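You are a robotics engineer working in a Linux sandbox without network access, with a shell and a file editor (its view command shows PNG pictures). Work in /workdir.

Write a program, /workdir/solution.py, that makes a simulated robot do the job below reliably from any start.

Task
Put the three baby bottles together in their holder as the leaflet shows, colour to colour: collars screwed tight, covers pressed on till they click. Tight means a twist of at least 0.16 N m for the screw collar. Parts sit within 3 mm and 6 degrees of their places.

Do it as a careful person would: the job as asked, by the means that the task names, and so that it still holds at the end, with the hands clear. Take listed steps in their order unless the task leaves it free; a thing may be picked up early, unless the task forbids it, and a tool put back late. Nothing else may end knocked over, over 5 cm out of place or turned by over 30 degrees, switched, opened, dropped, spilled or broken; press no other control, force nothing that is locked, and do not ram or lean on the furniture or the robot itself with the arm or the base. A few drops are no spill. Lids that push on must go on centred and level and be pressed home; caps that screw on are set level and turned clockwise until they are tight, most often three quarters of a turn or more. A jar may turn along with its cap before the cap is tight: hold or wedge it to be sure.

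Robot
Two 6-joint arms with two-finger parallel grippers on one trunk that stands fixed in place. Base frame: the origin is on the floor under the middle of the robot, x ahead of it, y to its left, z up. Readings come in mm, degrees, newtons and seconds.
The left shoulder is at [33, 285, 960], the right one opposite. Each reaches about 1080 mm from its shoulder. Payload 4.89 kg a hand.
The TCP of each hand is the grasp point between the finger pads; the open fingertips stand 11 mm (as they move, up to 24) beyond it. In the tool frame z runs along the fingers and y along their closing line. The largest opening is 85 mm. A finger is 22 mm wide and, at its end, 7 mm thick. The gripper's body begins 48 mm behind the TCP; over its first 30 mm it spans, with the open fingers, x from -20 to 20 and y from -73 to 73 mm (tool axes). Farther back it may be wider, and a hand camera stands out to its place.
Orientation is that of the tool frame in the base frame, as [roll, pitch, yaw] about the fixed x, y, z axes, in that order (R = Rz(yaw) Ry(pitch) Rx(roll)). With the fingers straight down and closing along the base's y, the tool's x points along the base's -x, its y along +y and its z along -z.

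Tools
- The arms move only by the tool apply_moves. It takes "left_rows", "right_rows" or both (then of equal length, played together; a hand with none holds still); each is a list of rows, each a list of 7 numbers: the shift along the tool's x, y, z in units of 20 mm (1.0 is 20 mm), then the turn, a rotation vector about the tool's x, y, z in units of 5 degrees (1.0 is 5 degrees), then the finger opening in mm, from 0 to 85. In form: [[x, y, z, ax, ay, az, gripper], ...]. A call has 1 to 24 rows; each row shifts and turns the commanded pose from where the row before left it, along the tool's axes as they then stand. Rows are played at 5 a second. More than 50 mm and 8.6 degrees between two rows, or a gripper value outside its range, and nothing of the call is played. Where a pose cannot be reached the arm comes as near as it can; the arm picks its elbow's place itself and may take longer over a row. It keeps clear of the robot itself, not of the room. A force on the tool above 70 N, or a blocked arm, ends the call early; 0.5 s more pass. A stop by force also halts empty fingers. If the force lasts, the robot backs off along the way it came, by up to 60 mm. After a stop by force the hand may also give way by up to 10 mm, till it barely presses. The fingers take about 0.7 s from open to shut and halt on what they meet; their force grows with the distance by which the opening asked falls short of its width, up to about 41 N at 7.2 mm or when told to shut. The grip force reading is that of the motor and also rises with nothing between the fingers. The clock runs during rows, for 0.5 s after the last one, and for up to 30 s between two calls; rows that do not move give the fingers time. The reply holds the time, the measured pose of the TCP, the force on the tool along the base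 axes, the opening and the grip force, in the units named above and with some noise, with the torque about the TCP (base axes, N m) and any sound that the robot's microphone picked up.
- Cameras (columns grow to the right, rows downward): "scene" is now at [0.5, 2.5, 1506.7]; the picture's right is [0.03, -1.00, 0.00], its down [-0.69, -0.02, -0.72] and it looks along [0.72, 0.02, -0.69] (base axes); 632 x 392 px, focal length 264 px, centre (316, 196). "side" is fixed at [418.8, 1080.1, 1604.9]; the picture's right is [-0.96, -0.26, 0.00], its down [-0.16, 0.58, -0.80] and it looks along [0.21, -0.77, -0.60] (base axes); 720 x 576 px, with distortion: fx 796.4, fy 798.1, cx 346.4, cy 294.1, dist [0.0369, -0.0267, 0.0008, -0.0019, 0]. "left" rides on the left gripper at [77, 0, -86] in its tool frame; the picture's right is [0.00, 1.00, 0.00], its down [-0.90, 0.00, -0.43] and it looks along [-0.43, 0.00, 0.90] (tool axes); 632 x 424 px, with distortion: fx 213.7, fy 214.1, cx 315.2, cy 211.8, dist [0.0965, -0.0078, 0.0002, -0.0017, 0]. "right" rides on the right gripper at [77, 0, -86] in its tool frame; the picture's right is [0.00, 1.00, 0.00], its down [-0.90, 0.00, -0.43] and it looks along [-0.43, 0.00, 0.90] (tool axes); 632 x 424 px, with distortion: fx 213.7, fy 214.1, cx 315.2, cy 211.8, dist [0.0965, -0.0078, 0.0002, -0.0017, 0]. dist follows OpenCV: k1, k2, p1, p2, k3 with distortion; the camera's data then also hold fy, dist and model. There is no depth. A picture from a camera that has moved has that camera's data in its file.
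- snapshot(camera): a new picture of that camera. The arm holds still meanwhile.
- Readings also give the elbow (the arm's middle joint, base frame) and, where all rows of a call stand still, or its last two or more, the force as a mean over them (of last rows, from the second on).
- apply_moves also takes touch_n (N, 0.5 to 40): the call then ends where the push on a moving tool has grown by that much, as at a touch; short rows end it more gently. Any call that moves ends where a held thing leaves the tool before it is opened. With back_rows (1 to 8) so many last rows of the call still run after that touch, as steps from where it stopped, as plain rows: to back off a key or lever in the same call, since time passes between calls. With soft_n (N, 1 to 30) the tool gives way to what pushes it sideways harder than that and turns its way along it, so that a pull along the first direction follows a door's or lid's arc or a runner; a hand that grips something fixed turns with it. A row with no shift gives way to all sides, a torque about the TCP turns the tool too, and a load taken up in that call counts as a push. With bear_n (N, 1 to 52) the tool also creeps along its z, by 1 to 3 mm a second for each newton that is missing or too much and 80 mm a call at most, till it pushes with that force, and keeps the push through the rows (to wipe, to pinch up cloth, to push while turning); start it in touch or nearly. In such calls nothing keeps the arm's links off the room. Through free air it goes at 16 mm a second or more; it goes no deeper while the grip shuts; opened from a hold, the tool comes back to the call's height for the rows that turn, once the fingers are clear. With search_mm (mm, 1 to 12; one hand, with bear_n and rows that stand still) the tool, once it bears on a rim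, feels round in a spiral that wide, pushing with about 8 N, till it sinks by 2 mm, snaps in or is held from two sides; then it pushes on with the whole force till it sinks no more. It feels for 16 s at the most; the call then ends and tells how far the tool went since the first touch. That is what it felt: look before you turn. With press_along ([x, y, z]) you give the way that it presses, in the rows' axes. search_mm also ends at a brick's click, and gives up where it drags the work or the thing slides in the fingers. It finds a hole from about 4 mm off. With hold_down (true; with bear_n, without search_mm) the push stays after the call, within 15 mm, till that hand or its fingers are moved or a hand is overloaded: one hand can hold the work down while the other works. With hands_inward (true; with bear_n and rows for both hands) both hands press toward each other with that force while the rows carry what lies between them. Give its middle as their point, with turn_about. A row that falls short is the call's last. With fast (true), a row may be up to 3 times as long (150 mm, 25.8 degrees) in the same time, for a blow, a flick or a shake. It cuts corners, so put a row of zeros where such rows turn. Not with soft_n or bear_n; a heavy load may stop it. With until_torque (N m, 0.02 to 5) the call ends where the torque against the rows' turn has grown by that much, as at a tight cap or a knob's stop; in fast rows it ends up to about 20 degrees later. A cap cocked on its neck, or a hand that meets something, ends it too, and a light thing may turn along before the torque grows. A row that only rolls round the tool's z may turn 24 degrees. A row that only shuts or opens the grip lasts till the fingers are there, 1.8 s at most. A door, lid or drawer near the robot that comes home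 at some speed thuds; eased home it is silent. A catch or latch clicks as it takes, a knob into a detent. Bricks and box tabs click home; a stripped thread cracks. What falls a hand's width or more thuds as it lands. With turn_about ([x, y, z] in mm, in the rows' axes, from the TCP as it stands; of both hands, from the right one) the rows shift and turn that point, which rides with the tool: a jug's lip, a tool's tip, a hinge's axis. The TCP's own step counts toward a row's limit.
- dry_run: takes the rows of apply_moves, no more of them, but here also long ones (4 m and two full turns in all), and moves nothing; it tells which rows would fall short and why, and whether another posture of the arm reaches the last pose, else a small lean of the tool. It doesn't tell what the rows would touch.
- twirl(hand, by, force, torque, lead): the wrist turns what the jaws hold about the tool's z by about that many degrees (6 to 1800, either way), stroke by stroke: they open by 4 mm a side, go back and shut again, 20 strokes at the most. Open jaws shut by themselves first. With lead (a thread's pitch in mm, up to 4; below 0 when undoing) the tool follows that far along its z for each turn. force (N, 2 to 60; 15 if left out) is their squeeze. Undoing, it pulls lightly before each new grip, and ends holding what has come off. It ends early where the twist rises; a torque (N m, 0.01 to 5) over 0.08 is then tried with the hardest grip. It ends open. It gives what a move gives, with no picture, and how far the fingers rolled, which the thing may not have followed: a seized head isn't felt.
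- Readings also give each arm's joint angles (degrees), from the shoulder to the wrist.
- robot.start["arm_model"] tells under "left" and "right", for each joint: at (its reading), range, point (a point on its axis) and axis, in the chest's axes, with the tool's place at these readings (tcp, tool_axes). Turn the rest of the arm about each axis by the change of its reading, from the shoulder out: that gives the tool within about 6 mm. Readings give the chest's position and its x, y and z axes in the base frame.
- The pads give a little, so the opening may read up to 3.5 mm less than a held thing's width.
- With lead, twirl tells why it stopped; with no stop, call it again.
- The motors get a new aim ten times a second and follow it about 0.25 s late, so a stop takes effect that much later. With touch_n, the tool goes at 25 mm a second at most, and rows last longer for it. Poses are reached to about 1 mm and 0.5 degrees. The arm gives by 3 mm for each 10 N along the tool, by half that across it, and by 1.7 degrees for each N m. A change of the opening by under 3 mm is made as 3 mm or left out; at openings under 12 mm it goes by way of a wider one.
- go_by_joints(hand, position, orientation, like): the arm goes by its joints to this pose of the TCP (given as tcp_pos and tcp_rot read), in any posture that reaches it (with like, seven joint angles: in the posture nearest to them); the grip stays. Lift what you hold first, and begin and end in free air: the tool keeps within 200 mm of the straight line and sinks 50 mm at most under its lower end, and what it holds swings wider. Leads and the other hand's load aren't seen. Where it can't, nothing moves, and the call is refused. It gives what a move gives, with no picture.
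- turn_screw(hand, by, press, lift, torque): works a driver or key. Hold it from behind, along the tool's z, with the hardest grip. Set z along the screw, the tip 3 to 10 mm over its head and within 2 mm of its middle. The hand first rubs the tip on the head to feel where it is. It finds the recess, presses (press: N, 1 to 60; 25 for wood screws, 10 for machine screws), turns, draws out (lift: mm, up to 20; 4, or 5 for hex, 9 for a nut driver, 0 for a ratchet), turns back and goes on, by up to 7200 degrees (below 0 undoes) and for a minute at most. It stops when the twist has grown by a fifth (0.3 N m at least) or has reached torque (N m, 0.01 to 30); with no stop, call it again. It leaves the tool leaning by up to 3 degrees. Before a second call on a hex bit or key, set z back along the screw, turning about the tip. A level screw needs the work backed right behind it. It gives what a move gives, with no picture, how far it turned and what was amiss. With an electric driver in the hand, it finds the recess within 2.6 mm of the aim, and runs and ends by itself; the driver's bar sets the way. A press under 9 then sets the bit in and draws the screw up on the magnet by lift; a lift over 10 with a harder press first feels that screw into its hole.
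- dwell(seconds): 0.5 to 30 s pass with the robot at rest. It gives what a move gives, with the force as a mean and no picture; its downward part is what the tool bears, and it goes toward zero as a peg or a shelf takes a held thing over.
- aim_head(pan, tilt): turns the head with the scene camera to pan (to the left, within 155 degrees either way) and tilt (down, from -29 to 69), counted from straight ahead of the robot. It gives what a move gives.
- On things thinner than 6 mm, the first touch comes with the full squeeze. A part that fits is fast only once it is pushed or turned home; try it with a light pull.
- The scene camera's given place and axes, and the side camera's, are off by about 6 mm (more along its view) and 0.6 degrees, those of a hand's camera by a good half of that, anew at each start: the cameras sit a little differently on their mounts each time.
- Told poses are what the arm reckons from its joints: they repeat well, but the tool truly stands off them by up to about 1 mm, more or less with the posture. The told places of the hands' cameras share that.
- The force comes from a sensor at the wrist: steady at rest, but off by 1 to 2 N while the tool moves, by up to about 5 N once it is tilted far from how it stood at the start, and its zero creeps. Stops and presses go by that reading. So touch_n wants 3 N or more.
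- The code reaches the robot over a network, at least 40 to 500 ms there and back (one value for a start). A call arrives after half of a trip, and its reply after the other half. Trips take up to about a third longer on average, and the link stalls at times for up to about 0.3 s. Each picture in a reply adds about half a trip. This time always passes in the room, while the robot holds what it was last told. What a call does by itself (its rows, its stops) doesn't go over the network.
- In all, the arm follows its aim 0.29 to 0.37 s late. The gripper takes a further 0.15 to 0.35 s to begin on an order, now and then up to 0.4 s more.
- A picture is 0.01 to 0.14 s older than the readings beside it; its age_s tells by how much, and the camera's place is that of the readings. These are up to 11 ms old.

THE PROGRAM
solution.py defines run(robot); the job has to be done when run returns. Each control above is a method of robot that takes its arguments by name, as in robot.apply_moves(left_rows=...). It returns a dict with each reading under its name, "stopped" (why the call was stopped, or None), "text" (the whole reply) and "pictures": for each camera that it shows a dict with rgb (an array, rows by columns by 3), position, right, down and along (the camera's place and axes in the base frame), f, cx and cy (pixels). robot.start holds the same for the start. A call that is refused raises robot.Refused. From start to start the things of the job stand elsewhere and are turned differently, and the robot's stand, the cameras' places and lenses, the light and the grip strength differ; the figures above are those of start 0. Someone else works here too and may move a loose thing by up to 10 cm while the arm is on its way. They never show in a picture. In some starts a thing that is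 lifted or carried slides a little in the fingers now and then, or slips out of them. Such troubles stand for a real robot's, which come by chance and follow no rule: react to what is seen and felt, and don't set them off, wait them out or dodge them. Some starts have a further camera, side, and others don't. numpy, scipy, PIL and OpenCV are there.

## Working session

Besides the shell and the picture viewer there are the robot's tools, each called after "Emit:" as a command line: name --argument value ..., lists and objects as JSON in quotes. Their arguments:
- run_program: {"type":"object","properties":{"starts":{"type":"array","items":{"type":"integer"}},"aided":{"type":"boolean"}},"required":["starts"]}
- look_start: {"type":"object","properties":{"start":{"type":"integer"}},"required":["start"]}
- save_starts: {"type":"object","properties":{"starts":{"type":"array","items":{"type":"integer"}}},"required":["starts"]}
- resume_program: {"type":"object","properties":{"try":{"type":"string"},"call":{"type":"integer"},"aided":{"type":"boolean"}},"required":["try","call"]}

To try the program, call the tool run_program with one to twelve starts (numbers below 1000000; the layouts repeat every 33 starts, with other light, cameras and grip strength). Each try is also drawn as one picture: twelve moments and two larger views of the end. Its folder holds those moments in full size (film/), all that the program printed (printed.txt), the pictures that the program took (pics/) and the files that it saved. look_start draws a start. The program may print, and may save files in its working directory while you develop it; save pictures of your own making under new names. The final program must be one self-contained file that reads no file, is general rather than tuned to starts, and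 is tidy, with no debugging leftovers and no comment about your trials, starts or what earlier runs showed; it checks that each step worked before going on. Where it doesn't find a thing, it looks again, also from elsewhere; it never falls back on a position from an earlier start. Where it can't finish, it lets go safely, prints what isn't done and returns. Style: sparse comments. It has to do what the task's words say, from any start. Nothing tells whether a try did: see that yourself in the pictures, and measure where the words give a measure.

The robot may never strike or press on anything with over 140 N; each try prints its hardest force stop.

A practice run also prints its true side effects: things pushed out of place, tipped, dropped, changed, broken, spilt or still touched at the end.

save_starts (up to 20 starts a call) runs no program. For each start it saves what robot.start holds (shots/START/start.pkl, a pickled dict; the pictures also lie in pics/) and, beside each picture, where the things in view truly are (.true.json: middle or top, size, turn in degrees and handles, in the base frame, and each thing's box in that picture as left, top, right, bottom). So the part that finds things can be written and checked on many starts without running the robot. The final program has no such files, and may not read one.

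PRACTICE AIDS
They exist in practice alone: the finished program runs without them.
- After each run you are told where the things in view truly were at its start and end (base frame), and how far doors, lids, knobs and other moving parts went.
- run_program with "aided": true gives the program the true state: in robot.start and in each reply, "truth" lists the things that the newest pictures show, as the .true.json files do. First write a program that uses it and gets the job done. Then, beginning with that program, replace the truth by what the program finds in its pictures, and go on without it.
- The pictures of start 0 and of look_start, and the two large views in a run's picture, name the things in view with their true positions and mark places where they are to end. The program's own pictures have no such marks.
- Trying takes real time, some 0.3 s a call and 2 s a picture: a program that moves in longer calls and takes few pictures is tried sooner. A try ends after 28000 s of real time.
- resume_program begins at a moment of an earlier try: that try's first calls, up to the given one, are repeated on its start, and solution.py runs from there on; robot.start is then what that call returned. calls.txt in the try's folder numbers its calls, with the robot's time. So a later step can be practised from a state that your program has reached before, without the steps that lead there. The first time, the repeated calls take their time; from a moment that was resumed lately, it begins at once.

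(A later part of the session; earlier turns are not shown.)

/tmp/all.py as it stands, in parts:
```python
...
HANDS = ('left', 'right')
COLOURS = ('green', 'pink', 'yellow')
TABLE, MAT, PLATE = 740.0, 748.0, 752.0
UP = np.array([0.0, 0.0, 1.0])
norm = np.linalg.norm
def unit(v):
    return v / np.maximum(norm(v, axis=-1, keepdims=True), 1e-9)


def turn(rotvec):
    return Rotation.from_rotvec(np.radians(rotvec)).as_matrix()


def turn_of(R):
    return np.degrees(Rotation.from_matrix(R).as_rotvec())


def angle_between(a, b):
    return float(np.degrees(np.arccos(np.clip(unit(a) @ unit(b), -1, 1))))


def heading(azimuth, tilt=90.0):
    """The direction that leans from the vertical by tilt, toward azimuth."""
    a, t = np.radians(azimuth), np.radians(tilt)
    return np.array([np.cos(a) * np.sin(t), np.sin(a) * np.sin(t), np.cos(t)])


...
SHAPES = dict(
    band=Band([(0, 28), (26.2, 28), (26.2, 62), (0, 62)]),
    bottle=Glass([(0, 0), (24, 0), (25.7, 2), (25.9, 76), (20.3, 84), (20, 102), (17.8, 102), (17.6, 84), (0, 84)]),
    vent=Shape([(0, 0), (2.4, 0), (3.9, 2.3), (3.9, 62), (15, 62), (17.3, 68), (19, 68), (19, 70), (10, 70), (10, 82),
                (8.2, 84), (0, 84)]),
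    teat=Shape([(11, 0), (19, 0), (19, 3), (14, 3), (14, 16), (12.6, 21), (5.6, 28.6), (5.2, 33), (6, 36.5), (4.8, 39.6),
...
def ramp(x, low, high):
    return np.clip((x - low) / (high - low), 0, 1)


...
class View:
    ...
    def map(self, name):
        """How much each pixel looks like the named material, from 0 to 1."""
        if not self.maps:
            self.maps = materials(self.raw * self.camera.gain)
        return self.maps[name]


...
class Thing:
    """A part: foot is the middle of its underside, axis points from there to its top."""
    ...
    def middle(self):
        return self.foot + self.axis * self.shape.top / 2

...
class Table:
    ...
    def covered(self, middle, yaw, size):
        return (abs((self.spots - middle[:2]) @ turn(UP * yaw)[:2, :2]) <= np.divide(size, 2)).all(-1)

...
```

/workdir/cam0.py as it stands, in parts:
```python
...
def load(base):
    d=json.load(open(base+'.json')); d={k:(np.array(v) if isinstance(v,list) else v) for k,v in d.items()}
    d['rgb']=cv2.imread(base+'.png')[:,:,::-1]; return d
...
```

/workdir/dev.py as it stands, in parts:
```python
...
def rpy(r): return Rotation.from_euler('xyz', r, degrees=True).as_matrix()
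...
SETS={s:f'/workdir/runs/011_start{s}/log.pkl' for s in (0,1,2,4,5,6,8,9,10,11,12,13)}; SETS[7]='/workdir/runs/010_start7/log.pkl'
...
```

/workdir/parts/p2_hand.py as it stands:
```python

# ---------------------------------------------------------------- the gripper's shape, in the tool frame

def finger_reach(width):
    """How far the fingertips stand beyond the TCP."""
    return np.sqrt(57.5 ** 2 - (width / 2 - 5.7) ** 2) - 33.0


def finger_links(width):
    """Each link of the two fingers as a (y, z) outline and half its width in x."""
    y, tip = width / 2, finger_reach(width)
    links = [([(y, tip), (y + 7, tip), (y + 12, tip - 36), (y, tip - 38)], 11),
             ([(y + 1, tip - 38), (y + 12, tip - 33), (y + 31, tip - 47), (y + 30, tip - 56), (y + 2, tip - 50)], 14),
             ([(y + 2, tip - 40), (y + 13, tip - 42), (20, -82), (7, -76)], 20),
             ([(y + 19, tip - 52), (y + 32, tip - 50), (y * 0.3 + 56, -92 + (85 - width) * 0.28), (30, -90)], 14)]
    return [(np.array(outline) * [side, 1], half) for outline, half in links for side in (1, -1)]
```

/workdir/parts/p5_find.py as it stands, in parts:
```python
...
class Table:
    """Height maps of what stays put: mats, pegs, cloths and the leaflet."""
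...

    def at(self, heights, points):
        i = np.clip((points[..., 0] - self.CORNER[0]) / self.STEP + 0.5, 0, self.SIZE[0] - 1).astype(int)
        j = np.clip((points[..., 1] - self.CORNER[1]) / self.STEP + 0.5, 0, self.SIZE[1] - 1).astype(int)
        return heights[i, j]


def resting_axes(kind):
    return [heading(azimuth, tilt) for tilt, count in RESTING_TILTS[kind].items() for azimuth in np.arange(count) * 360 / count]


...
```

```bash
cd /workdir; python - <<'E'
s=open('parts/p2_hand.py').read()
s=s.replace("""    links = [([(y, tip), (y + 7, tip), (y + 12, tip - 36), (y, tip - 38)], 11),
""","""    links = [([(y, tip), (y + 7, tip), (y + 10, tip - 36), (y, tip - 38)], 11),
             ([(y + 7, tip - 3), (y + 12.5, tip - 8), (y + 12.5, tip - 36), (y + 7, tip - 36)], 6),
""")
s+='''

def prism(outline, half, spacing):
    """Points on the sides of a (y, z) outline drawn out along x."""
    rim = np.vstack([np.linspace(a, b, int(np.ceil(norm(b - a) / spacing)), endpoint=False)
                     for a, b in zip(outline, np.roll(outline, -1, 0))])
    return np.array([(x, y, z) for x in np.linspace(-half, half, int(np.ceil(2 * half / spacing)) + 1) for y, z in rim])


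def box(x, y, z, spacing):
    return prism(np.array([(-y, z[0]), (y, z[0]), (y, z[1]), (-y, z[1])]), np.ptp(x) / 2, spacing) + [np.mean(x), 0, 0]


@functools.lru_cache(maxsize=None)
def hand_points(opening, width):
    """Points on the hand as it closes from opening to width: x, y, z and the extra room that each wants."""
    links = finger_links(opening)
    barrel = [heading(azimuth) * 38 + UP * z for azimuth in range(0, 360, 24) for z in range(-100, -261, -20)]
    groups = [([prism(*link, 5.5) for link in links[:4] + finger_links(width)[:2]], 0),
              ([prism(*link, 10) for link in links[4:]], 2),
              ([box((-20, 20), 22, (-52, -100), 14), box((63, 98), 16, (-85, -118), 12), box((38, 63), 10, (-105, -125), 14),
                box((-54, -28), 18, (-83, -123), 14), np.array(barrel)], 6)]
    return np.vstack([np.column_stack([p, np.full(len(p), extra)]) for points, extra in groups for p in points])
'''
open('parts/p2_hand.py','w').write(s)
s=open('parts/p5_find.py').read()
old=s[s.index("    def at(self, heights, points):"):s.index("def resting_axes")]
new='''    @classmethod
    def cells(cls, points):
        return tuple(np.clip((points[..., k] - cls.CORNER[k]) / cls.STEP + 0.5, 0, cls.SIZE[k] - 1).astype(int) for k in (0, 1))

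    def at(self, heights, points):
        return heights[self.cells(points)]


'''
open('parts/p5_find.py','w').write(s.replace(old,new))
E
cat > parts/p6_plan.py <<'E'


# ---------------------------------------------------------------- the arms' geometry (the left one mirrors the right)

MIRROR = dict(left=np.array([1.0, -1.0, 1.0]), right=np.ones(3))
SHOULDER = np.array([60.0, -420.0, 960.0])
SIDESTEP, UPPER_ARM, FOREARM, WRIST, HAND_LENGTH = 134.0, 425.0, 392.0, 100.0, 242.0
JOINT_RANGE = np.array([[-100, 100], [-85, 105], [16, 150], [-55, 190], [22, 158], [-169, 169]])
WRIST_BALL = 45 * np.array([-UP] + [heading(azimuth, tilt) for tilt in (95, 135) for azimuth in range(0, 360, 60)])


def arm_plane(swing):
    c, s = np.cos(swing), np.sin(swing)
    return np.stack([c, s, 0 * c], -1), np.stack([-s, c, 0 * c], -1)


def joints_for(hand, places, axes):
    """The joint angles for these tool poses; the arm stretches straight toward those beyond its reach."""
    flip = MIRROR[hand]
    x, z = axes[..., 0] * flip, axes[..., 2] * flip
    wrist = places * flip - HAND_LENGTH * z - SHOULDER
    swing = np.arctan2(wrist[..., 1], wrist[..., 0]) - np.arcsin(SIDESTEP / np.maximum(norm(wrist[..., :2], axis=-1), SIDESTEP))
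    out, side = arm_plane(swing)
    pitch = np.pi / 2 + np.arctan2(-(z * out).sum(-1), -z[..., 2])
    link = out * np.sin(pitch)[..., None] + UP * np.cos(pitch)[..., None]
    r, h = ((wrist - WRIST * link) * out).sum(-1), (wrist - WRIST * link)[..., 2]
    elbow = np.arccos(np.clip((r * r + h * h - UPPER_ARM ** 2 - FOREARM ** 2) / (2 * UPPER_ARM * FOREARM), -1, 1))
    lift = np.arctan2(r, h) - np.arctan2(FOREARM * np.sin(elbow), UPPER_ARM + FOREARM * np.cos(elbow))
    roll = np.arctan2((x * np.cross(link, z)).sum(-1), -(x * link).sum(-1))
    bend = np.arccos(np.clip((z * side).sum(-1), -1, 1))
    return np.degrees(np.stack([swing, lift, elbow, lift + elbow + np.pi / 2 - pitch, bend, roll], -1))


def pose_at(hand, joints):
    """The tool's places and axes at these joint angles, and points along the wrist and forearm."""
    swing, lift, elbow, nod, bend, roll = np.radians(np.moveaxis(joints, -1, 0))[..., None]
    out, side = arm_plane(swing[..., 0])
    pitch = lift + elbow + np.pi / 2 - nod
    upper, fore, link = (out * np.sin(a) + UP * np.cos(a) for a in (lift, lift + elbow, pitch))
    z = np.cross(side, link) * np.sin(bend) + side * np.cos(bend)
    x = np.cross(link, z) * np.sin(roll) - link * np.cos(roll)
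    end = SHOULDER + UPPER_ARM * upper + FOREARM * fore
    wrist = end + SIDESTEP * side + WRIST * link
    spine = ([wrist, wrist - 25 * z] + [wrist - k * link for k in (50, 110)] + [end + k * side for k in (-15, 35, 85)]
             + [end - k * fore for k in (60, 120, 180)])
    flip = MIRROR[hand]
    axes = np.stack([x * flip, np.cross(z * flip, x * flip), z * flip], -1)
    return (wrist + HAND_LENGTH * z) * flip, axes, np.stack(spine, -2) * flip


def within_range(joints):
    return ((joints >= JOINT_RANGE[:, 0]) & (joints <= JOINT_RANGE[:, 1])).all(-1)


def facing_down(yaw=0.0, lean=0.0):
    return turn(UP * yaw) @ turn([0, -lean, 0]) @ np.diag([-1.0, 1.0, -1.0])


# ---------------------------------------------------------------- keeping clear

class Obstacles:
    """A height map of what the hands must keep clear of, swollen by a series of margins."""
    MARGINS = (0, 2, 4, 6, 9, 13, 18, 24)
    AISLE = (-720, 860)

    def __init__(self, ground, heights):
        self.ground, self.heights = ground, heights
        discs = [cv2.getStructuringElement(cv2.MORPH_ELLIPSE, (margin // 2 * 2 + 1,) * 2) for margin in self.MARGINS]
        self.floors = np.dstack([cv2.dilate(heights, disc) + margin for disc, margin in zip(discs, self.MARGINS)])

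    def gap(self, hand, joints, carried):
        """The least room left round the arm, and the points that its tool carries, in each posture."""
        places, axes, spine = pose_at(hand, joints)
        arm = (spine[:, :, None] + WRIST_BALL).reshape(len(joints), -1, 3)
        points = np.hstack([places[:, None] + carried[:, :3] @ axes.transpose(0, 2, 1), arm])
        extra = np.append(carried[:, 3], np.full(arm.shape[1], 10))
        cells = Table.cells(points)
        beside = np.append(-4, self.MARGINS)[(points[..., 2:] > self.floors[cells]).sum(-1)] - extra
        below = 4 * (points[..., 2] - self.ground[cells] - extra - 1)
        wall = np.minimum(points[..., 1] - self.AISLE[0], self.AISLE[1] - points[..., 1])
        return np.minimum(np.minimum(beside, below), wall).min(1)


def climb(hand, place, axes, rise):
    """Joint angles on the way straight up; at full stretch the hand draws in."""
    way = []
    for height in np.linspace(0, rise, int(np.ceil(rise / 30)) + 1):
        inward = unit((SHOULDER * MIRROR[hand] - place) * [1, 1, 0])
        choices = joints_for(hand, place + UP * height + np.outer(np.arange(0, 150, 3), inward), axes)
        way.append(choices[np.argmax(choices[:, 2] > JOINT_RANGE[2, 0] - 2)])
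    return np.array(way)


def crossing(hand, start, end):
    """Joint angles between two postures, spaced for one row each."""
    places, axes, _ = pose_at(hand, np.linspace(start, end, 21))
    turns = [norm(turn_of(a.T @ b)) for a, b in zip(axes, axes[1:])]
    return np.linspace(start, end, int(20 * max(norm(np.diff(places, axis=0), axis=1).max() / 40, max(turns) / 7.5)) + 2)


def route(hand, start, end, obstacles, carried):
    """The lowest clear way between two poses, as up to three legs: up, across and down."""
    ends = obstacles.gap(hand, np.array([joints_for(hand, *pose) for pose in (start, end)]), carried)
    lows = [place[2] + (carried[:, :3] @ axes[2]).min() for place, axes in (start, end)]
    for level in [min(lows), max(lows)] + [z for z in range(830, 1121, 30) if z > min(lows)]:
        up, down = (climb(hand, *pose, max(level - low, 0)) for pose, low in zip((start, end), lows))
        across = crossing(hand, up[-1], down[-1])
        wanted = 12 if len(across) > 3 else min(12, ends.min())
        if (obstacles.gap(hand, np.linspace(up[-1], down[-1], 3 * len(across)), carried).min() >= wanted
                and all(obstacles.gap(hand, leg, carried).min() >= min(gap, 4) - 2 for leg, gap in zip((up, down), ends))):
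            return [leg[1:] for leg in (up, across, down[::-1]) if len(leg) > 1]
    return None


# ---------------------------------------------------------------- choosing grips

# For each kind: from which end the grip is measured (1: foot), how far the fingers stay from that end, and the width there.
# The first grip is the one to assemble with; the others serve to lay a part down another way.
GRIPS = dict(bottle=[(1, 54, 51), (1, 24, 51), (-1, 34, 51)], vent=[(1, 73, 20), (-1, 26, 8), (1, 34, 8)],
             teat=[(1, 4.5, 28), (-1, 15, 28)], collar=[(1, 3, 49), (-1, 7, 49)], cover=[(1, 7, 49), (-1, 26, 49)])
LOOK_RISE = 80.0


def frame_with(axis, side):
    side = unit(side - axis * (side @ axis))
    return np.column_stack([np.cross(side, axis), side, axis])


def way_out(axes):
    """The steepest direction that runs between the pads."""
    return unit(UP - axes[..., 1] * axes[..., 2, 1:2])


class Hold:
    """How a part lies in the hand: its foot and axis in the tool's frame."""

    def __init__(self, kind, end, clear, width, slant):
        self.kind, self.width, self.slant = kind, width, slant
        along, side = heading(0, 180 - slant), np.copysign(1, slant)
        beyond = min(np.interp(abs(slant), [0, 15, 30, 45, 60, 90], [-11, -6, -2, 0, 2, 7]), width / 2)
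        corner = np.array([-11 * side, 0, finger_reach(width)])
        origin = corner - beyond * side * heading(0, 90 - slant) - clear * along
        self.foot, self.axis = origin + along * SHAPES[kind].top * (end < 0), along * end

    def points(self):
        skin = Thing(self.kind, None, self.foot, self.axis).skin(6)
        return np.column_stack([skin, np.zeros(len(skin))])

    def fits(self):
        x, y, z, _ = self.points().T
        fouls_pad = (abs(x) < 12) & (abs(y) > self.width / 2 + 2) & (z < finger_reach(self.width) + 1)
        return not (fouls_pad | (abs(x) < 24) & (z < -40)).any()

    def poses(self, thing):
        """The tool poses, all round the part's axis, that have the part where the thing is."""
        level = np.cross(UP, thing.axis) if thing.tilt > 0.5 else np.array([0.0, 1.0, 0.0])
        spins = turn(np.outer(np.arange(0, 360, 15), UP))
        axes = frame_with(thing.axis, level) @ spins @ frame_with(self.axis, np.array([0.0, 1.0, 0.0])).T
        return thing.foot - axes @ self.foot, axes

    def pose_near(self, thing, axes):
        """The tool pose, turned least from these axes, that has the part where the thing is."""
        now = axes @ self.axis
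        axes = turn(unit(np.cross(now, thing.axis)) * angle_between(now, thing.axis)) @ axes
        return thing.foot - axes @ self.foot, axes


def holds(kind, assembling):
    every = [Hold(kind, *grip, slant) for grip in GRIPS[kind][:1 if assembling else None] for slant in range(-90, 91, 15)]
    return [hold for hold in every if hold.fits()]


def appraise(arm, places, axes, obstacles, carried, rise):
    """The cost of working at each pose, coming from rise above it; infinite where that can't be done."""
    joints = joints_for(arm.hand, places, axes)
    above = joints_for(arm.hand, places + way_out(axes) * rise, axes)
    lean = np.degrees(np.arccos(np.clip(-axes[:, 2, 2], -1, 1)))
    usable = within_range(joints) & within_range(above) & (abs(joints - above)[:, 5] < 90) & (lean < 80) & (abs(axes[:, 2, 1]) < 0.52)
    gap = np.full(len(places), -1.0)
    if usable.any():
        gap[usable] = np.minimum(obstacles.gap(arm.hand, joints[usable], carried),
                                 obstacles.gap(arm.hand, (2 * joints + above)[usable] / 3, carried))
    cost = (0.4 * np.maximum(10 - gap, 0) ** 2 + (lean / 25) ** 2 + (4 * axes[:, 2, 1]) ** 2 + ((joints[:, 4] - 90) / 30) ** 2
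            + 4 * ramp(above[:, 2], 45, 16) + 3 * ramp(joints[:, 0], 25, 60) + abs(joints - arm.joints).max(1) / 90)
    return np.where(gap >= 2, cost, np.inf)


class Stop:
    """The cheapest way for the arm to have its hand at the thing, with the fingers open by one of the spreads."""

    def __init__(self, arm, hold, thing, obstacles, spreads, rise):
        self.arm, self.hold, self.thing, self.rise = arm, hold, thing, rise
        places, axes = hold.poses(thing)
        costs = np.array([appraise(arm, places, axes, obstacles, hand_points(hold.width + spread, hold.width), rise) + 6 * k
                          for k, spread in enumerate(spreads)])
        k, n = np.unravel_index(costs.argmin(), costs.shape)
        self.cost, self.place, self.axes, self.opening = costs[k, n], places[n], axes[n], hold.width + spreads[k]
        self.above = self.place + way_out(self.axes) * rise


def plans(arms, part, around, goals, assembling):
    """Ways to take the part and bring it to one of the goals (thing, obstacles, rise): (cost, pick, put), cheapest first."""
    found = []
    for arm, hold in itertools.product(arms, holds(part.kind, assembling)):
        pick = Stop(arm, hold, part, around, (20, 9), LOOK_RISE)
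        for goal, obstacles, rise in goals if pick.cost < np.inf else ():
            put = Stop(arm, hold, goal, obstacles, (12,), rise)
            if put.cost < np.inf:
                found.append((pick.cost + put.cost + abs(hold.slant) / 8, pick, put))
    return sorted(found, key=lambda plan: plan[0])
E
cat > t_dbg.py <<'E'
import dev; from dev import *
E=[];E2=[]
for s in (0,5,8):
  for p in pickle.load(open(SETS[s],'rb'))+pickle.load(open('runs/012_start0/log.pkl','rb')):
    q=joints_for(p['hand'],np.array(p['tcp']),rpy(p['rot'])); r=np.delete(p['q'],2)
    E.append(abs(q)-abs(r)); P,A,_=pose_at(p['hand'],q); E2.append([norm(P-p['tcp']),norm(turn_of(A.T@rpy(p['rot'])))])
print(abs(np.array(E)).max(0),np.max(E2,0),q,r)
print(len(hand_points(70,50)),{k:[h.slant for h in holds(k,False)] for k in GRIPS})
for k in GRIPS: 
    h=Hold(k,*GRIPS[k][0],0); print(k,h.foot,h.axis)
E
python t_dbg.py
```

```text
[0.07 0.09 0.14 0.14 0.11 0.09] [0. 0.] [  3.78  20.63 108.97 137.42  25.05 -81.19] [  3.8  20.7 109.  137.4  25.  -81.2]
1199 {'bottle': [-90, -75, -60, -45, -30, -15, 0, 15, 30, 45, 60, 75, 90, -90, -75, -60, 60, 75, 90, -90, -75, -60, 60, 75, 90], 'vent': [-90, -75, -60, -45, -30, -15, 0, 15, 30, 45, 60, 75, 90, -90, -75, -60, -45, -30, -15, 0, 15, 30, 45, 60, 75, 90, -90, -75, 75, 90], 'teat': [-90, -75, -60, -45, -30, -15, 0, 15, 30, 45, 60, 75, 90], 'collar': [-90, -75, -60, -45, -30, -15, 0, 15, 30, 45, 60, 75, 90, -90, -75, -60, -45, -30, -15, 0, 15, 30, 45, 60, 75, 90], 'cover': [-90, -75, -60, -45, -30, -15, 0, 15, 30, 45, 60, 75, 90, -90, -75, -60, -45, -30, -15, 0, 15, 30, 45, 60, 75, 90]}
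bottle [-0.    0.   74.98] [ 0.  0. -1.]
vent [-0.    0.   97.34] [ 0.  0. -1.]
teat [-0.   0.  28.4] [ 0.  0. -1.]
collar [-0.    0.   24.34] [ 0.  0. -1.]
cover [-0.    0.   28.34] [ 0.  0. -1.]
```

```bash
cd /workdir; sed -i 's/teat=\[(1, 4.5, 28), (-1, 15, 28)\]/teat=[(1, 4.5, 28)]/' parts/p6_plan.py
cat > parts/p7_scene.py <<'E'


# ---------------------------------------------------------------- what is where

ORDER = ('bottle', 'vent', 'teat', 'collar', 'cover')
SET_DOWN = dict(bottle=PLATE, vent=PLATE + 34, teat=PLATE + 104, collar=PLATE + 96, cover=PLATE + 107)
HOME = dict(SET_DOWN, collar=PLATE + 91, cover=PLATE + 105)
HOVER = dict(bottle=50, vent=83, teat=45, collar=62, cover=52)
HOLDER_SIZE, RING_SPACING = (256, 88), 86.0


def colour_of(kind, bottle):
    return dict(vent='blue', teat='beige').get(kind, bottle)


class Scene:
    """The table, the loose parts, and for each colour the stack of ring and parts in the holder."""

    def __init__(self, table, things):
        self.table = table
        self.stacks = {t.colour: [t] for t in things if t.kind == 'ring'}
        self.loose = [t for t in things if t.kind != 'ring']

    @property
    def built(self):
        return [thing for stack in self.stacks.values() for thing in stack]

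    @property
    def things(self):
        return self.built + self.loose + self.table.pegs

    def seat(self, kind, colour):
        return Thing(kind, colour_of(kind, colour), np.append(self.stacks[colour][-1].foot[:2], SET_DOWN[kind]))

    def obstacles(self, without=()):
        table = self.table
        row = self.stacks['yellow'][0].foot - self.stacks['green'][0].foot
        plate = table.covered(self.stacks['pink'][0].foot, np.degrees(np.arctan2(row[1], row[0])), HOLDER_SIZE)
        heights = np.where(table.fixed > MAT, table.fixed, np.float32(0))
        for thing in self.things:
            if thing not in without:
                skin = thing.skin(1.5)
                np.maximum.at(heights, Table.cells(skin), np.float32(skin[:, 2]))
        return Obstacles(cv2.dilate(np.where(plate, np.float32(PLATE), table.ground), np.ones((3, 3))), heights)

    def goal(self, kind, colour, part):
        return self.seat(kind, colour), self.obstacles(self.stacks[colour][1:] + [part]), HOVER[kind]

    def free_spots(self, obstacles, near, count=5):
        """Level places with room round them, the roomiest and nearest first."""
        level = cv2.morphologyEx(obstacles.ground, cv2.MORPH_GRADIENT, np.ones((3, 3))) == 0
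        room = ndimage.distance_transform_edt(level & (obstacles.heights == 0) & (self.table.inland > 30)) * Table.STEP
        worth = np.where(room > 45, np.minimum(room, 90) - norm(self.table.spots - near[:2], axis=2) / 25, -np.inf)
        worth -= np.maximum(self.table.spots[..., 0] - 780, 0) / 3
        spots = []
        while len(spots) < count and worth.max() > -np.inf:
            cell = np.unravel_index(worth.argmax(), worth.shape)
            spots.append(np.append(self.table.spots[cell], obstacles.ground[cell]))
            worth[norm(self.table.spots - spots[-1][:2], axis=2) < 90] = -np.inf
        return spots

    def lay_downs(self, part, obstacles, tilt):
        """Goals that have the part rest on a free spot with its axis at that tilt."""
        goals = []
        for spot in self.free_spots(obstacles, part.heart):
            for azimuth in range(0, 360, 45) if tilt else [0]:
                axis = heading(azimuth, tilt)
                thing = Thing(part.kind, part.colour, spot - axis * part.shape.top / 2, axis)
                thing.foot[2] += spot[2] + 1 - thing.lowest
                goals.append((thing, obstacles, 50))
        return goals

    def direct_plans(self, arms, part, colours):
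        return plans(arms, part, self.obstacles([part]), [self.goal(part.kind, colour, part) for colour in colours], True)
E
cat > t_plan.py <<'E'
import dev; from dev import *
class A:
    def __init__(s,h): s.hand=h; s.joints=joints_for(h,np.array([480,-600,1120.])*MIRROR[h],facing_down())
arms=[A(h) for h in HANDS]
for s in map(int,sys.argv[1:]):
    V,cams,T,F=found(s); sc=Scene(Table(V),F); t0=time.time()
    far=max(min(norm((r[0].foot-SHOULDER*MIRROR[h])[:2]) for h in HANDS) for r in sc.stacks.values())
    line=f'{s} far {far:.0f}:'
    for kind in ORDER:
        free=list(COLOURS); line+=f'\n   {kind:6}'
        for part in sorted([t for t in sc.loose if t.kind==kind],key=lambda t:-t.tilt):
            cols=[c for c in free if colour_of(kind,c)==part.colour]
            P=sc.direct_plans(arms,part,cols)
            if P:
                c,pick,put=P[0]; col=min(cols,key=lambda k:norm(sc.seat(kind,k).foot-put.thing.foot))
                h=pick.arm.hand; ob=sc.obstacles([part])
                r=route(h,(pick.above,pick.axes),(put.above,put.axes),ob,np.vstack([hand_points(pick.hold.width,pick.hold.width),pick.hold.points()]))
                line+=f' | t{part.tilt:3.0f} {h[0]} b{pick.hold.slant:3d} c{pick.cost:3.0f}+{put.cost:3.0f} n{len(P):2d} '+('NOROUTE' if r is None else '/'.join(str(len(l)) for l in r))
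            else:
                col=cols[0]; ob=sc.obstacles([part]); line+=f' | t{part.tilt:3.0f} NONE {part.middle.round()}'
                for tilt in ([77] if kind=='vent' else [0]):
                    Q=plans(arms,part,ob,sc.lay_downs(part,ob,tilt),False); line+=f' aux{len(Q)}'+(f' c{Q[0][0]:.0f} b{Q[0][1].hold.slant} w{Q[0][1].hold.width}' if Q else '')
            free.remove(col); sc.loose.remove(part); t=sc.seat(kind,col); t.foot[2]=HOME[kind]; sc.stacks[col].append(t)
    print(line,'%.0fs'%(time.time()-t0),flush=True)
E
export OMP_NUM_THREADS=1 OPENBLAS_NUM_THREADS=1; python t_plan.py 0 1 2 4 5 6 > /tmp/a.txt 2>&1 &  python t_plan.py 7 8 9 10 11 12 13 > /tmp/b.txt 2>&1; wait; cat /tmp/a.txt /tmp/b.txt
```

```text
0 far 890:
   bottle | t  1 l b  0 c  0+  1 n18 8 | t  0 l b  0 c  1+  1 n 9 3/13/3 | t  0 l b-15 c  1+  1 n 9 9
   vent   | t 84 r b-60 c  4+  7 n16 3/15/1 | t  1 r b  0 c  3+  1 n17 2/12 | t  0 r b-15 c  1+  1 n 8 2/8
   teat   | t  2 r b  0 c  1+  1 n44 9 | t  1 r b-15 c  1+  1 n16 14 | t  0 l b-15 c  4+  1 n12 8
   collar | t 15 l b  0 c  2+  1 n16 3/9 | t 14 r b  0 c  1+  1 n17 3/11 | t  0 r b-30 c  5+  3 n 4 4/16/1
   cover  | t  1 l b  0 c  1+  1 n16 3/11 | t  0 l b  0 c  1+  1 n13 3/11 | t  0 l b-15 c  1+  1 n 9 3/8 5s
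1 far 798:
   bottle | t  0 l b  0 c  1+  1 n 9 3/14/3 | t  0 l b  0 c  1+  1 n16 6 | t  0 l b  0 c  0+  1 n11 6
   vent   | t 76 r b-75 c  2+ 16 n10 3/23/1 | t 71 r b-30 c  6+  2 n34 3/22/1 | t  1 r b-15 c  1+  2 n 8 2/15
   teat   | t  1 r b  0 c  1+  1 n48 8 | t  0 r b  0 c  1+  2 n30 4/11/1 | t  0 r b  0 c  1+  5 n 6 4/11/1
   collar | t 15 l b  0 c  3+  1 n16 3/9 | t  1 r b  0 c  1+  1 n16 3/12 | t  0 r b-15 c  3+  2 n15 3/19
   cover  | t 10 l b  0 c  1+  1 n17 4/14 | t  0 l b  0 c  1+  1 n 8 3/15 | t  0 l b  0 c  1+  1 n12 4/9/1 5s
2 far 872:
   bottle | t 90 l b 60 c  5+  9 n 2 5/17/5 | t  0 l b  0 c  1+  1 n10 3/6/3 | t  0 l b  0 c  1+  1 n13 3/11/3
   vent   | t 78 r b-60 c 14+  8 n 6 3/15/1 | t 77 r b-60 c  1+  8 n22 3/18/1 | t 75 r b 60 c  9+ 10 n 4 3/24/1
   teat   | t  1 r b  0 c  1+  1 n42 10 | t  0 r b-15 c  1+  1 n17 13 | t  0 l b-15 c  1+  1 n12 7
   collar | t  0 l b  0 c  1+  1 n16 3/7 | t  0 l b-15 c  4+  1 n11 3/11 | t  0 r b  0 c  2+  1 n 8 3/13
   cover  | t 14 l b 15 c  1+  2 n10 3/16 | t  0 l b  0 c  0+  1 n15 3/7 | t  0 l b  0 c  1+  1 n 8 3/12 5s
4 far 837:
   bottle | t  1 l b  0 c  1+  1 n17 2/13/2 | t  0 l b  0 c  0+  1 n18 11 | t  0 l b  0 c  0+  1 n16 9
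   vent   | t 77 r b-45 c  6+  4 n28 4/11/2 | t 77 NONE [ 697. -278.  761.] aux384 c10 b75 w8 | t 76 r b-45 c  7+  5 n 9 3/14/1
   teat   | t 14 r b  0 c  2+  1 n24 9 | t  0 r b  0 c  1+  1 n32 7 | t  0 r b  0 c  1+  2 n16 13
   collar | t 13 r b  0 c  1+  3 n16 16 | t 13 r b  0 c  2+  1 n 7 3/9 | t  0 r b  0 c  1+  1 n16 3/15
   cover  | t 12 l b  0 c  1+  1 n11 4/13 | t  0 l b  0 c  1+  1 n16 3/13 | t  0 l b  0 c  1+  1 n 8 3/13 6s
5 far 745:
   bottle | t 90 NONE [901. 257. 767.] aux3 c62 b75 w51 | t  0 l b  0 c  1+  1 n 9 3/15/3 | t  0 l b  0 c  0+  1 n18 15
   vent   | t 84 l b-75 c 19+ 14 n 3 3/37/1 | t 76 r b-45 c  3+  4 n32 3/17/1 | t 70 NONE [ 800. -410.  757.] aux266 c11 b-75 w8
   teat   | t  0 r b  0 c  1+  1 n15 8 | t  0 r b  0 c  1+  1 n32 4/8/1 | t  0 r b  0 c  1+  1 n16 4/9/1
   collar | t 13 r b-15 c  1+  1 n16 3/11 | t  0 r b  0 c  2+  1 n15 3/11 | t  0 r b  0 c  2+  1 n16 3/8
   cover  | t 17 l b  0 c  2+  1 n19 4/18 | t  0 l b  0 c  1+  1 n10 4/11/1 | t  0 l b  0 c  1+  1 n15 4/13/1 6s
6 far 736:
   bottle | t  0 l b  0 c  0+  1 n10 3/10/3 | t  0 l b  0 c  0+  1 n16 9 | t  0 l b  0 c  0+  1 n10 9
   vent   | t 77 r b-45 c  4+  5 n38 3/18/1 | t 77 l b 60 c  3+  6 n16 3/19/1 | t  0 r b  0 c  0+  4 n17 15
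   teat   | t  0 r b 15 c  2+  3 n20 12 | t  0 l b  0 c  1+  1 n31 17 | t  0 l b  0 c  3+  1 n16 11
   collar | t 12 l b  0 c  2+  1 n16 4/8 | t  0 l b  0 c  6+  1 n15 4/16 | t  0 r b  0 c  2+  2 n16 3/13
   cover  | t 16 l b  0 c  1+  1 n 9 4/6 | t  0 l b  0 c  1+  1 n 9 3/9 | t  0 l b  0 c  1+  1 n11 3/8 5s
7 far 918:
   bottle | t 90 NONE [980. 198. 766.] aux0 | t  1 l b-15 c  1+  1 n 8 13 | t  0 l b  0 c  1+  1 n 9 13
   vent   | t127 NONE [984. -20. 773.] aux136 c17 b-75 w8 | t 77 NONE [ 877. -293.  761.] aux0 | t  0 r b-15 c  1+  1 n 9 2/11
   teat   | t  1 r b  0 c  1+  1 n46 8 | t  0 r b  0 c  1+  2 n27 5 | t  0 r b-15 c 21+  4 n 4 13
   collar | t  0 l b  0 c  3+  1 n16 3/5 | t  0 r b-15 c  3+  4 n 7 3/13 | t  0 r b  0 c  2+  1 n15 3/13
   cover  | t  0 l b-15 c  1+  2 n14 3/12 | t  0 l b  0 c  1+  1 n13 3/9 | t  0 l b  0 c  1+  1 n11 3/13 5s
8 far 837:
   bottle | t 91 l b 75 c  2+ 14 n 1 2/26/2 | t 91 l b-60 c  5+ 10 n 2 3/24/3 | t  0 l b  0 c  1+  1 n 7 9
   vent   | t 70 r b-30 c  4+  2 n39 3/19/1 | t 70 r b 60 c  6+  9 n16 3/21/1 | t  0 r b-15 c  1+  2 n14 3/13/1
   teat   | t  0 l b  0 c  1+  1 n46 3/8 | t  0 r b  0 c  1+  3 n29 13 | t  0 l b  0 c  3+  1 n15 4/9/1
   collar | t 13 l b  0 c  2+  1 n16 3/7 | t 10 r b-30 c  2+  3 n 4 3/10 | t  0 r b-30 c  6+  2 n12 3/6
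   cover  | t 14 l b  0 c  1+  1 n15 4/5 | t  0 l b  0 c  1+  1 n13 4/8/1 | t  0 l b  0 c  1+  1 n 8 4/15/1 5s
9 far 783:
   bottle | t 90 l b-45 c  8+  5 n13 1/19/1 | t  0 l b  0 c  0+  1 n10 10 | t  0 l b  0 c  1+  1 n18 12
   vent   | t 76 l b 45 c  3+  4 n45 3/16/1 | t  1 r b  0 c  1+  1 n44 9 | t  0 r b  0 c  1+  1 n16 2/7
   teat   | t 17 r b  0 c  1+  1 n42 13 | t  0 r b  0 c  1+  1 n32 9 | t  0 l b  0 c  1+  1 n16 7
   collar | t 16 r b-15 c  1+  1 n19 3/5 | t 15 r b  0 c  1+  1 n19 3/12 | t  1 r b-15 c  1+  1 n 8 3/11
   cover  | t 16 l b  0 c  1+  1 n12 4/14 | t  0 l b  0 c  0+  1 n15 3/7 | t  0 l b  0 c  1+  1 n 8 3/12 6s
10 far 829:
   bottle | t  0 l b  0 c  1+  1 n16 7 | t  0 l b  0 c  1+  1 n16 10 | t  0 l b  0 c  1+  2 n12 11
   vent   | t 77 r b-30 c  6+  2 n36 3/19/1 | t  1 r b  0 c  1+  1 n32 2/6 | t  0 r b  0 c  1+  1 n 9 3/14/1
   teat   | t 24 r b  0 c  2+  1 n58 3/13 | t 14 r b  0 c  1+  1 n21 13 | t  2 r b  0 c  1+  1 n 7 4/11/1
   collar | t 14 r b  0 c  1+  1 n16 3/12 | t  0 r b  0 c  2+  1 n15 3/11 | t  0 r b  0 c  2+  1 n15 3/13
   cover  | t 16 l b  0 c  1+  1 n10 4/11 | t  2 r b  0 c  2+  1 n16 4/9/1 | t  0 l b  0 c  1+  1 n15 3/9 5s
11 far 770:
   bottle | t  0 l b  0 c  0+  1 n13 2/13/2 | t  0 l b  0 c  1+  1 n15 3/10/3 | t  0 l b  0 c  1+  1 n19 11
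   vent   | t 77 NONE [ 736. -211.  761.] aux163 c18 b90 w8 | t 70 r b 75 c 40+ 14 n 4 3/12/1 | t  0 r b  0 c  0+  1 n15 14
   teat   | t 18 r b  0 c  2+  1 n57 11 | t  1 r b  0 c  1+  1 n32 10 | t  0 r b  0 c  1+  1 n16 9
   collar | t 14 r b  0 c  2+  1 n19 3/9 | t 13 r b  0 c  2+  1 n15 3/14 | t  0 r b  0 c  2+  1 n15 3/11
   cover  | t  0 l b  0 c  1+  1 n16 3/6 | t  0 l b  0 c  1+  1 n12 3/9 | t  0 l b  0 c  1+  1 n16 3/11 6s
12 far 815:
   bottle | t 90 l b-60 c  5+  9 n 4 2/18/2 | t 90 l b-45 c  7+  5 n11 20/1 | t  0 l b  0 c  0+  1 n12 9
   vent   | t 77 r b-30 c  6+  2 n49 3/15/1 | t  1 r b  0 c  1+  2 n38 2/12 | t  0 r b-15 c  1+  1 n19 2/11
   teat   | t  1 r b 15 c  1+  2 n23 12 | t  0 r b  0 c  1+  2 n29 13 | t  0 l b  0 c  1+  1 n15 19
   collar | t 11 l b  0 c  2+  1 n16 3/8 | t  1 r b  0 c  1+  2 n16 3/14 | t  1 l b  0 c  3+  1 n15 3/12
   cover  | t  0 l b  0 c  1+  1 n11 3/14 | t  0 l b  0 c  1+  1 n16 3/13 | t  0 l b  0 c  1+  1 n15 3/7 6s
13 far 839:
   bottle | t 90 l b-45 c  6+  4 n 6 3/21/3 | t  1 l b  0 c  0+  1 n14 2/13/2 | t  0 l b  0 c  1+  1 n10 10
   vent   | t 77 r b-30 c  6+  2 n33 3/17/1 | t 77 l b-45 c 41+  4 n10 3/12/1 | t  1 r b  0 c  1+  1 n10 2/9
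   teat   | t 18 r b  0 c  1+  1 n55 3/13 | t 15 r b  0 c  1+  1 n32 15 | t 12 l b  0 c  3+  1 n15 12
   collar | t 16 l b  0 c  2+  1 n19 3/13 | t  0 r b  0 c  2+  1 n16 3/6 | t  0 r b-15 c  3+  3 n14 3/14
   cover  | t  0 l b  0 c  1+  1 n16 3/6 | t  0 l b  0 c  1+  1 n13 3/8 | t  0 l b  0 c  1+  1 n 8 4/8/1 5s
```

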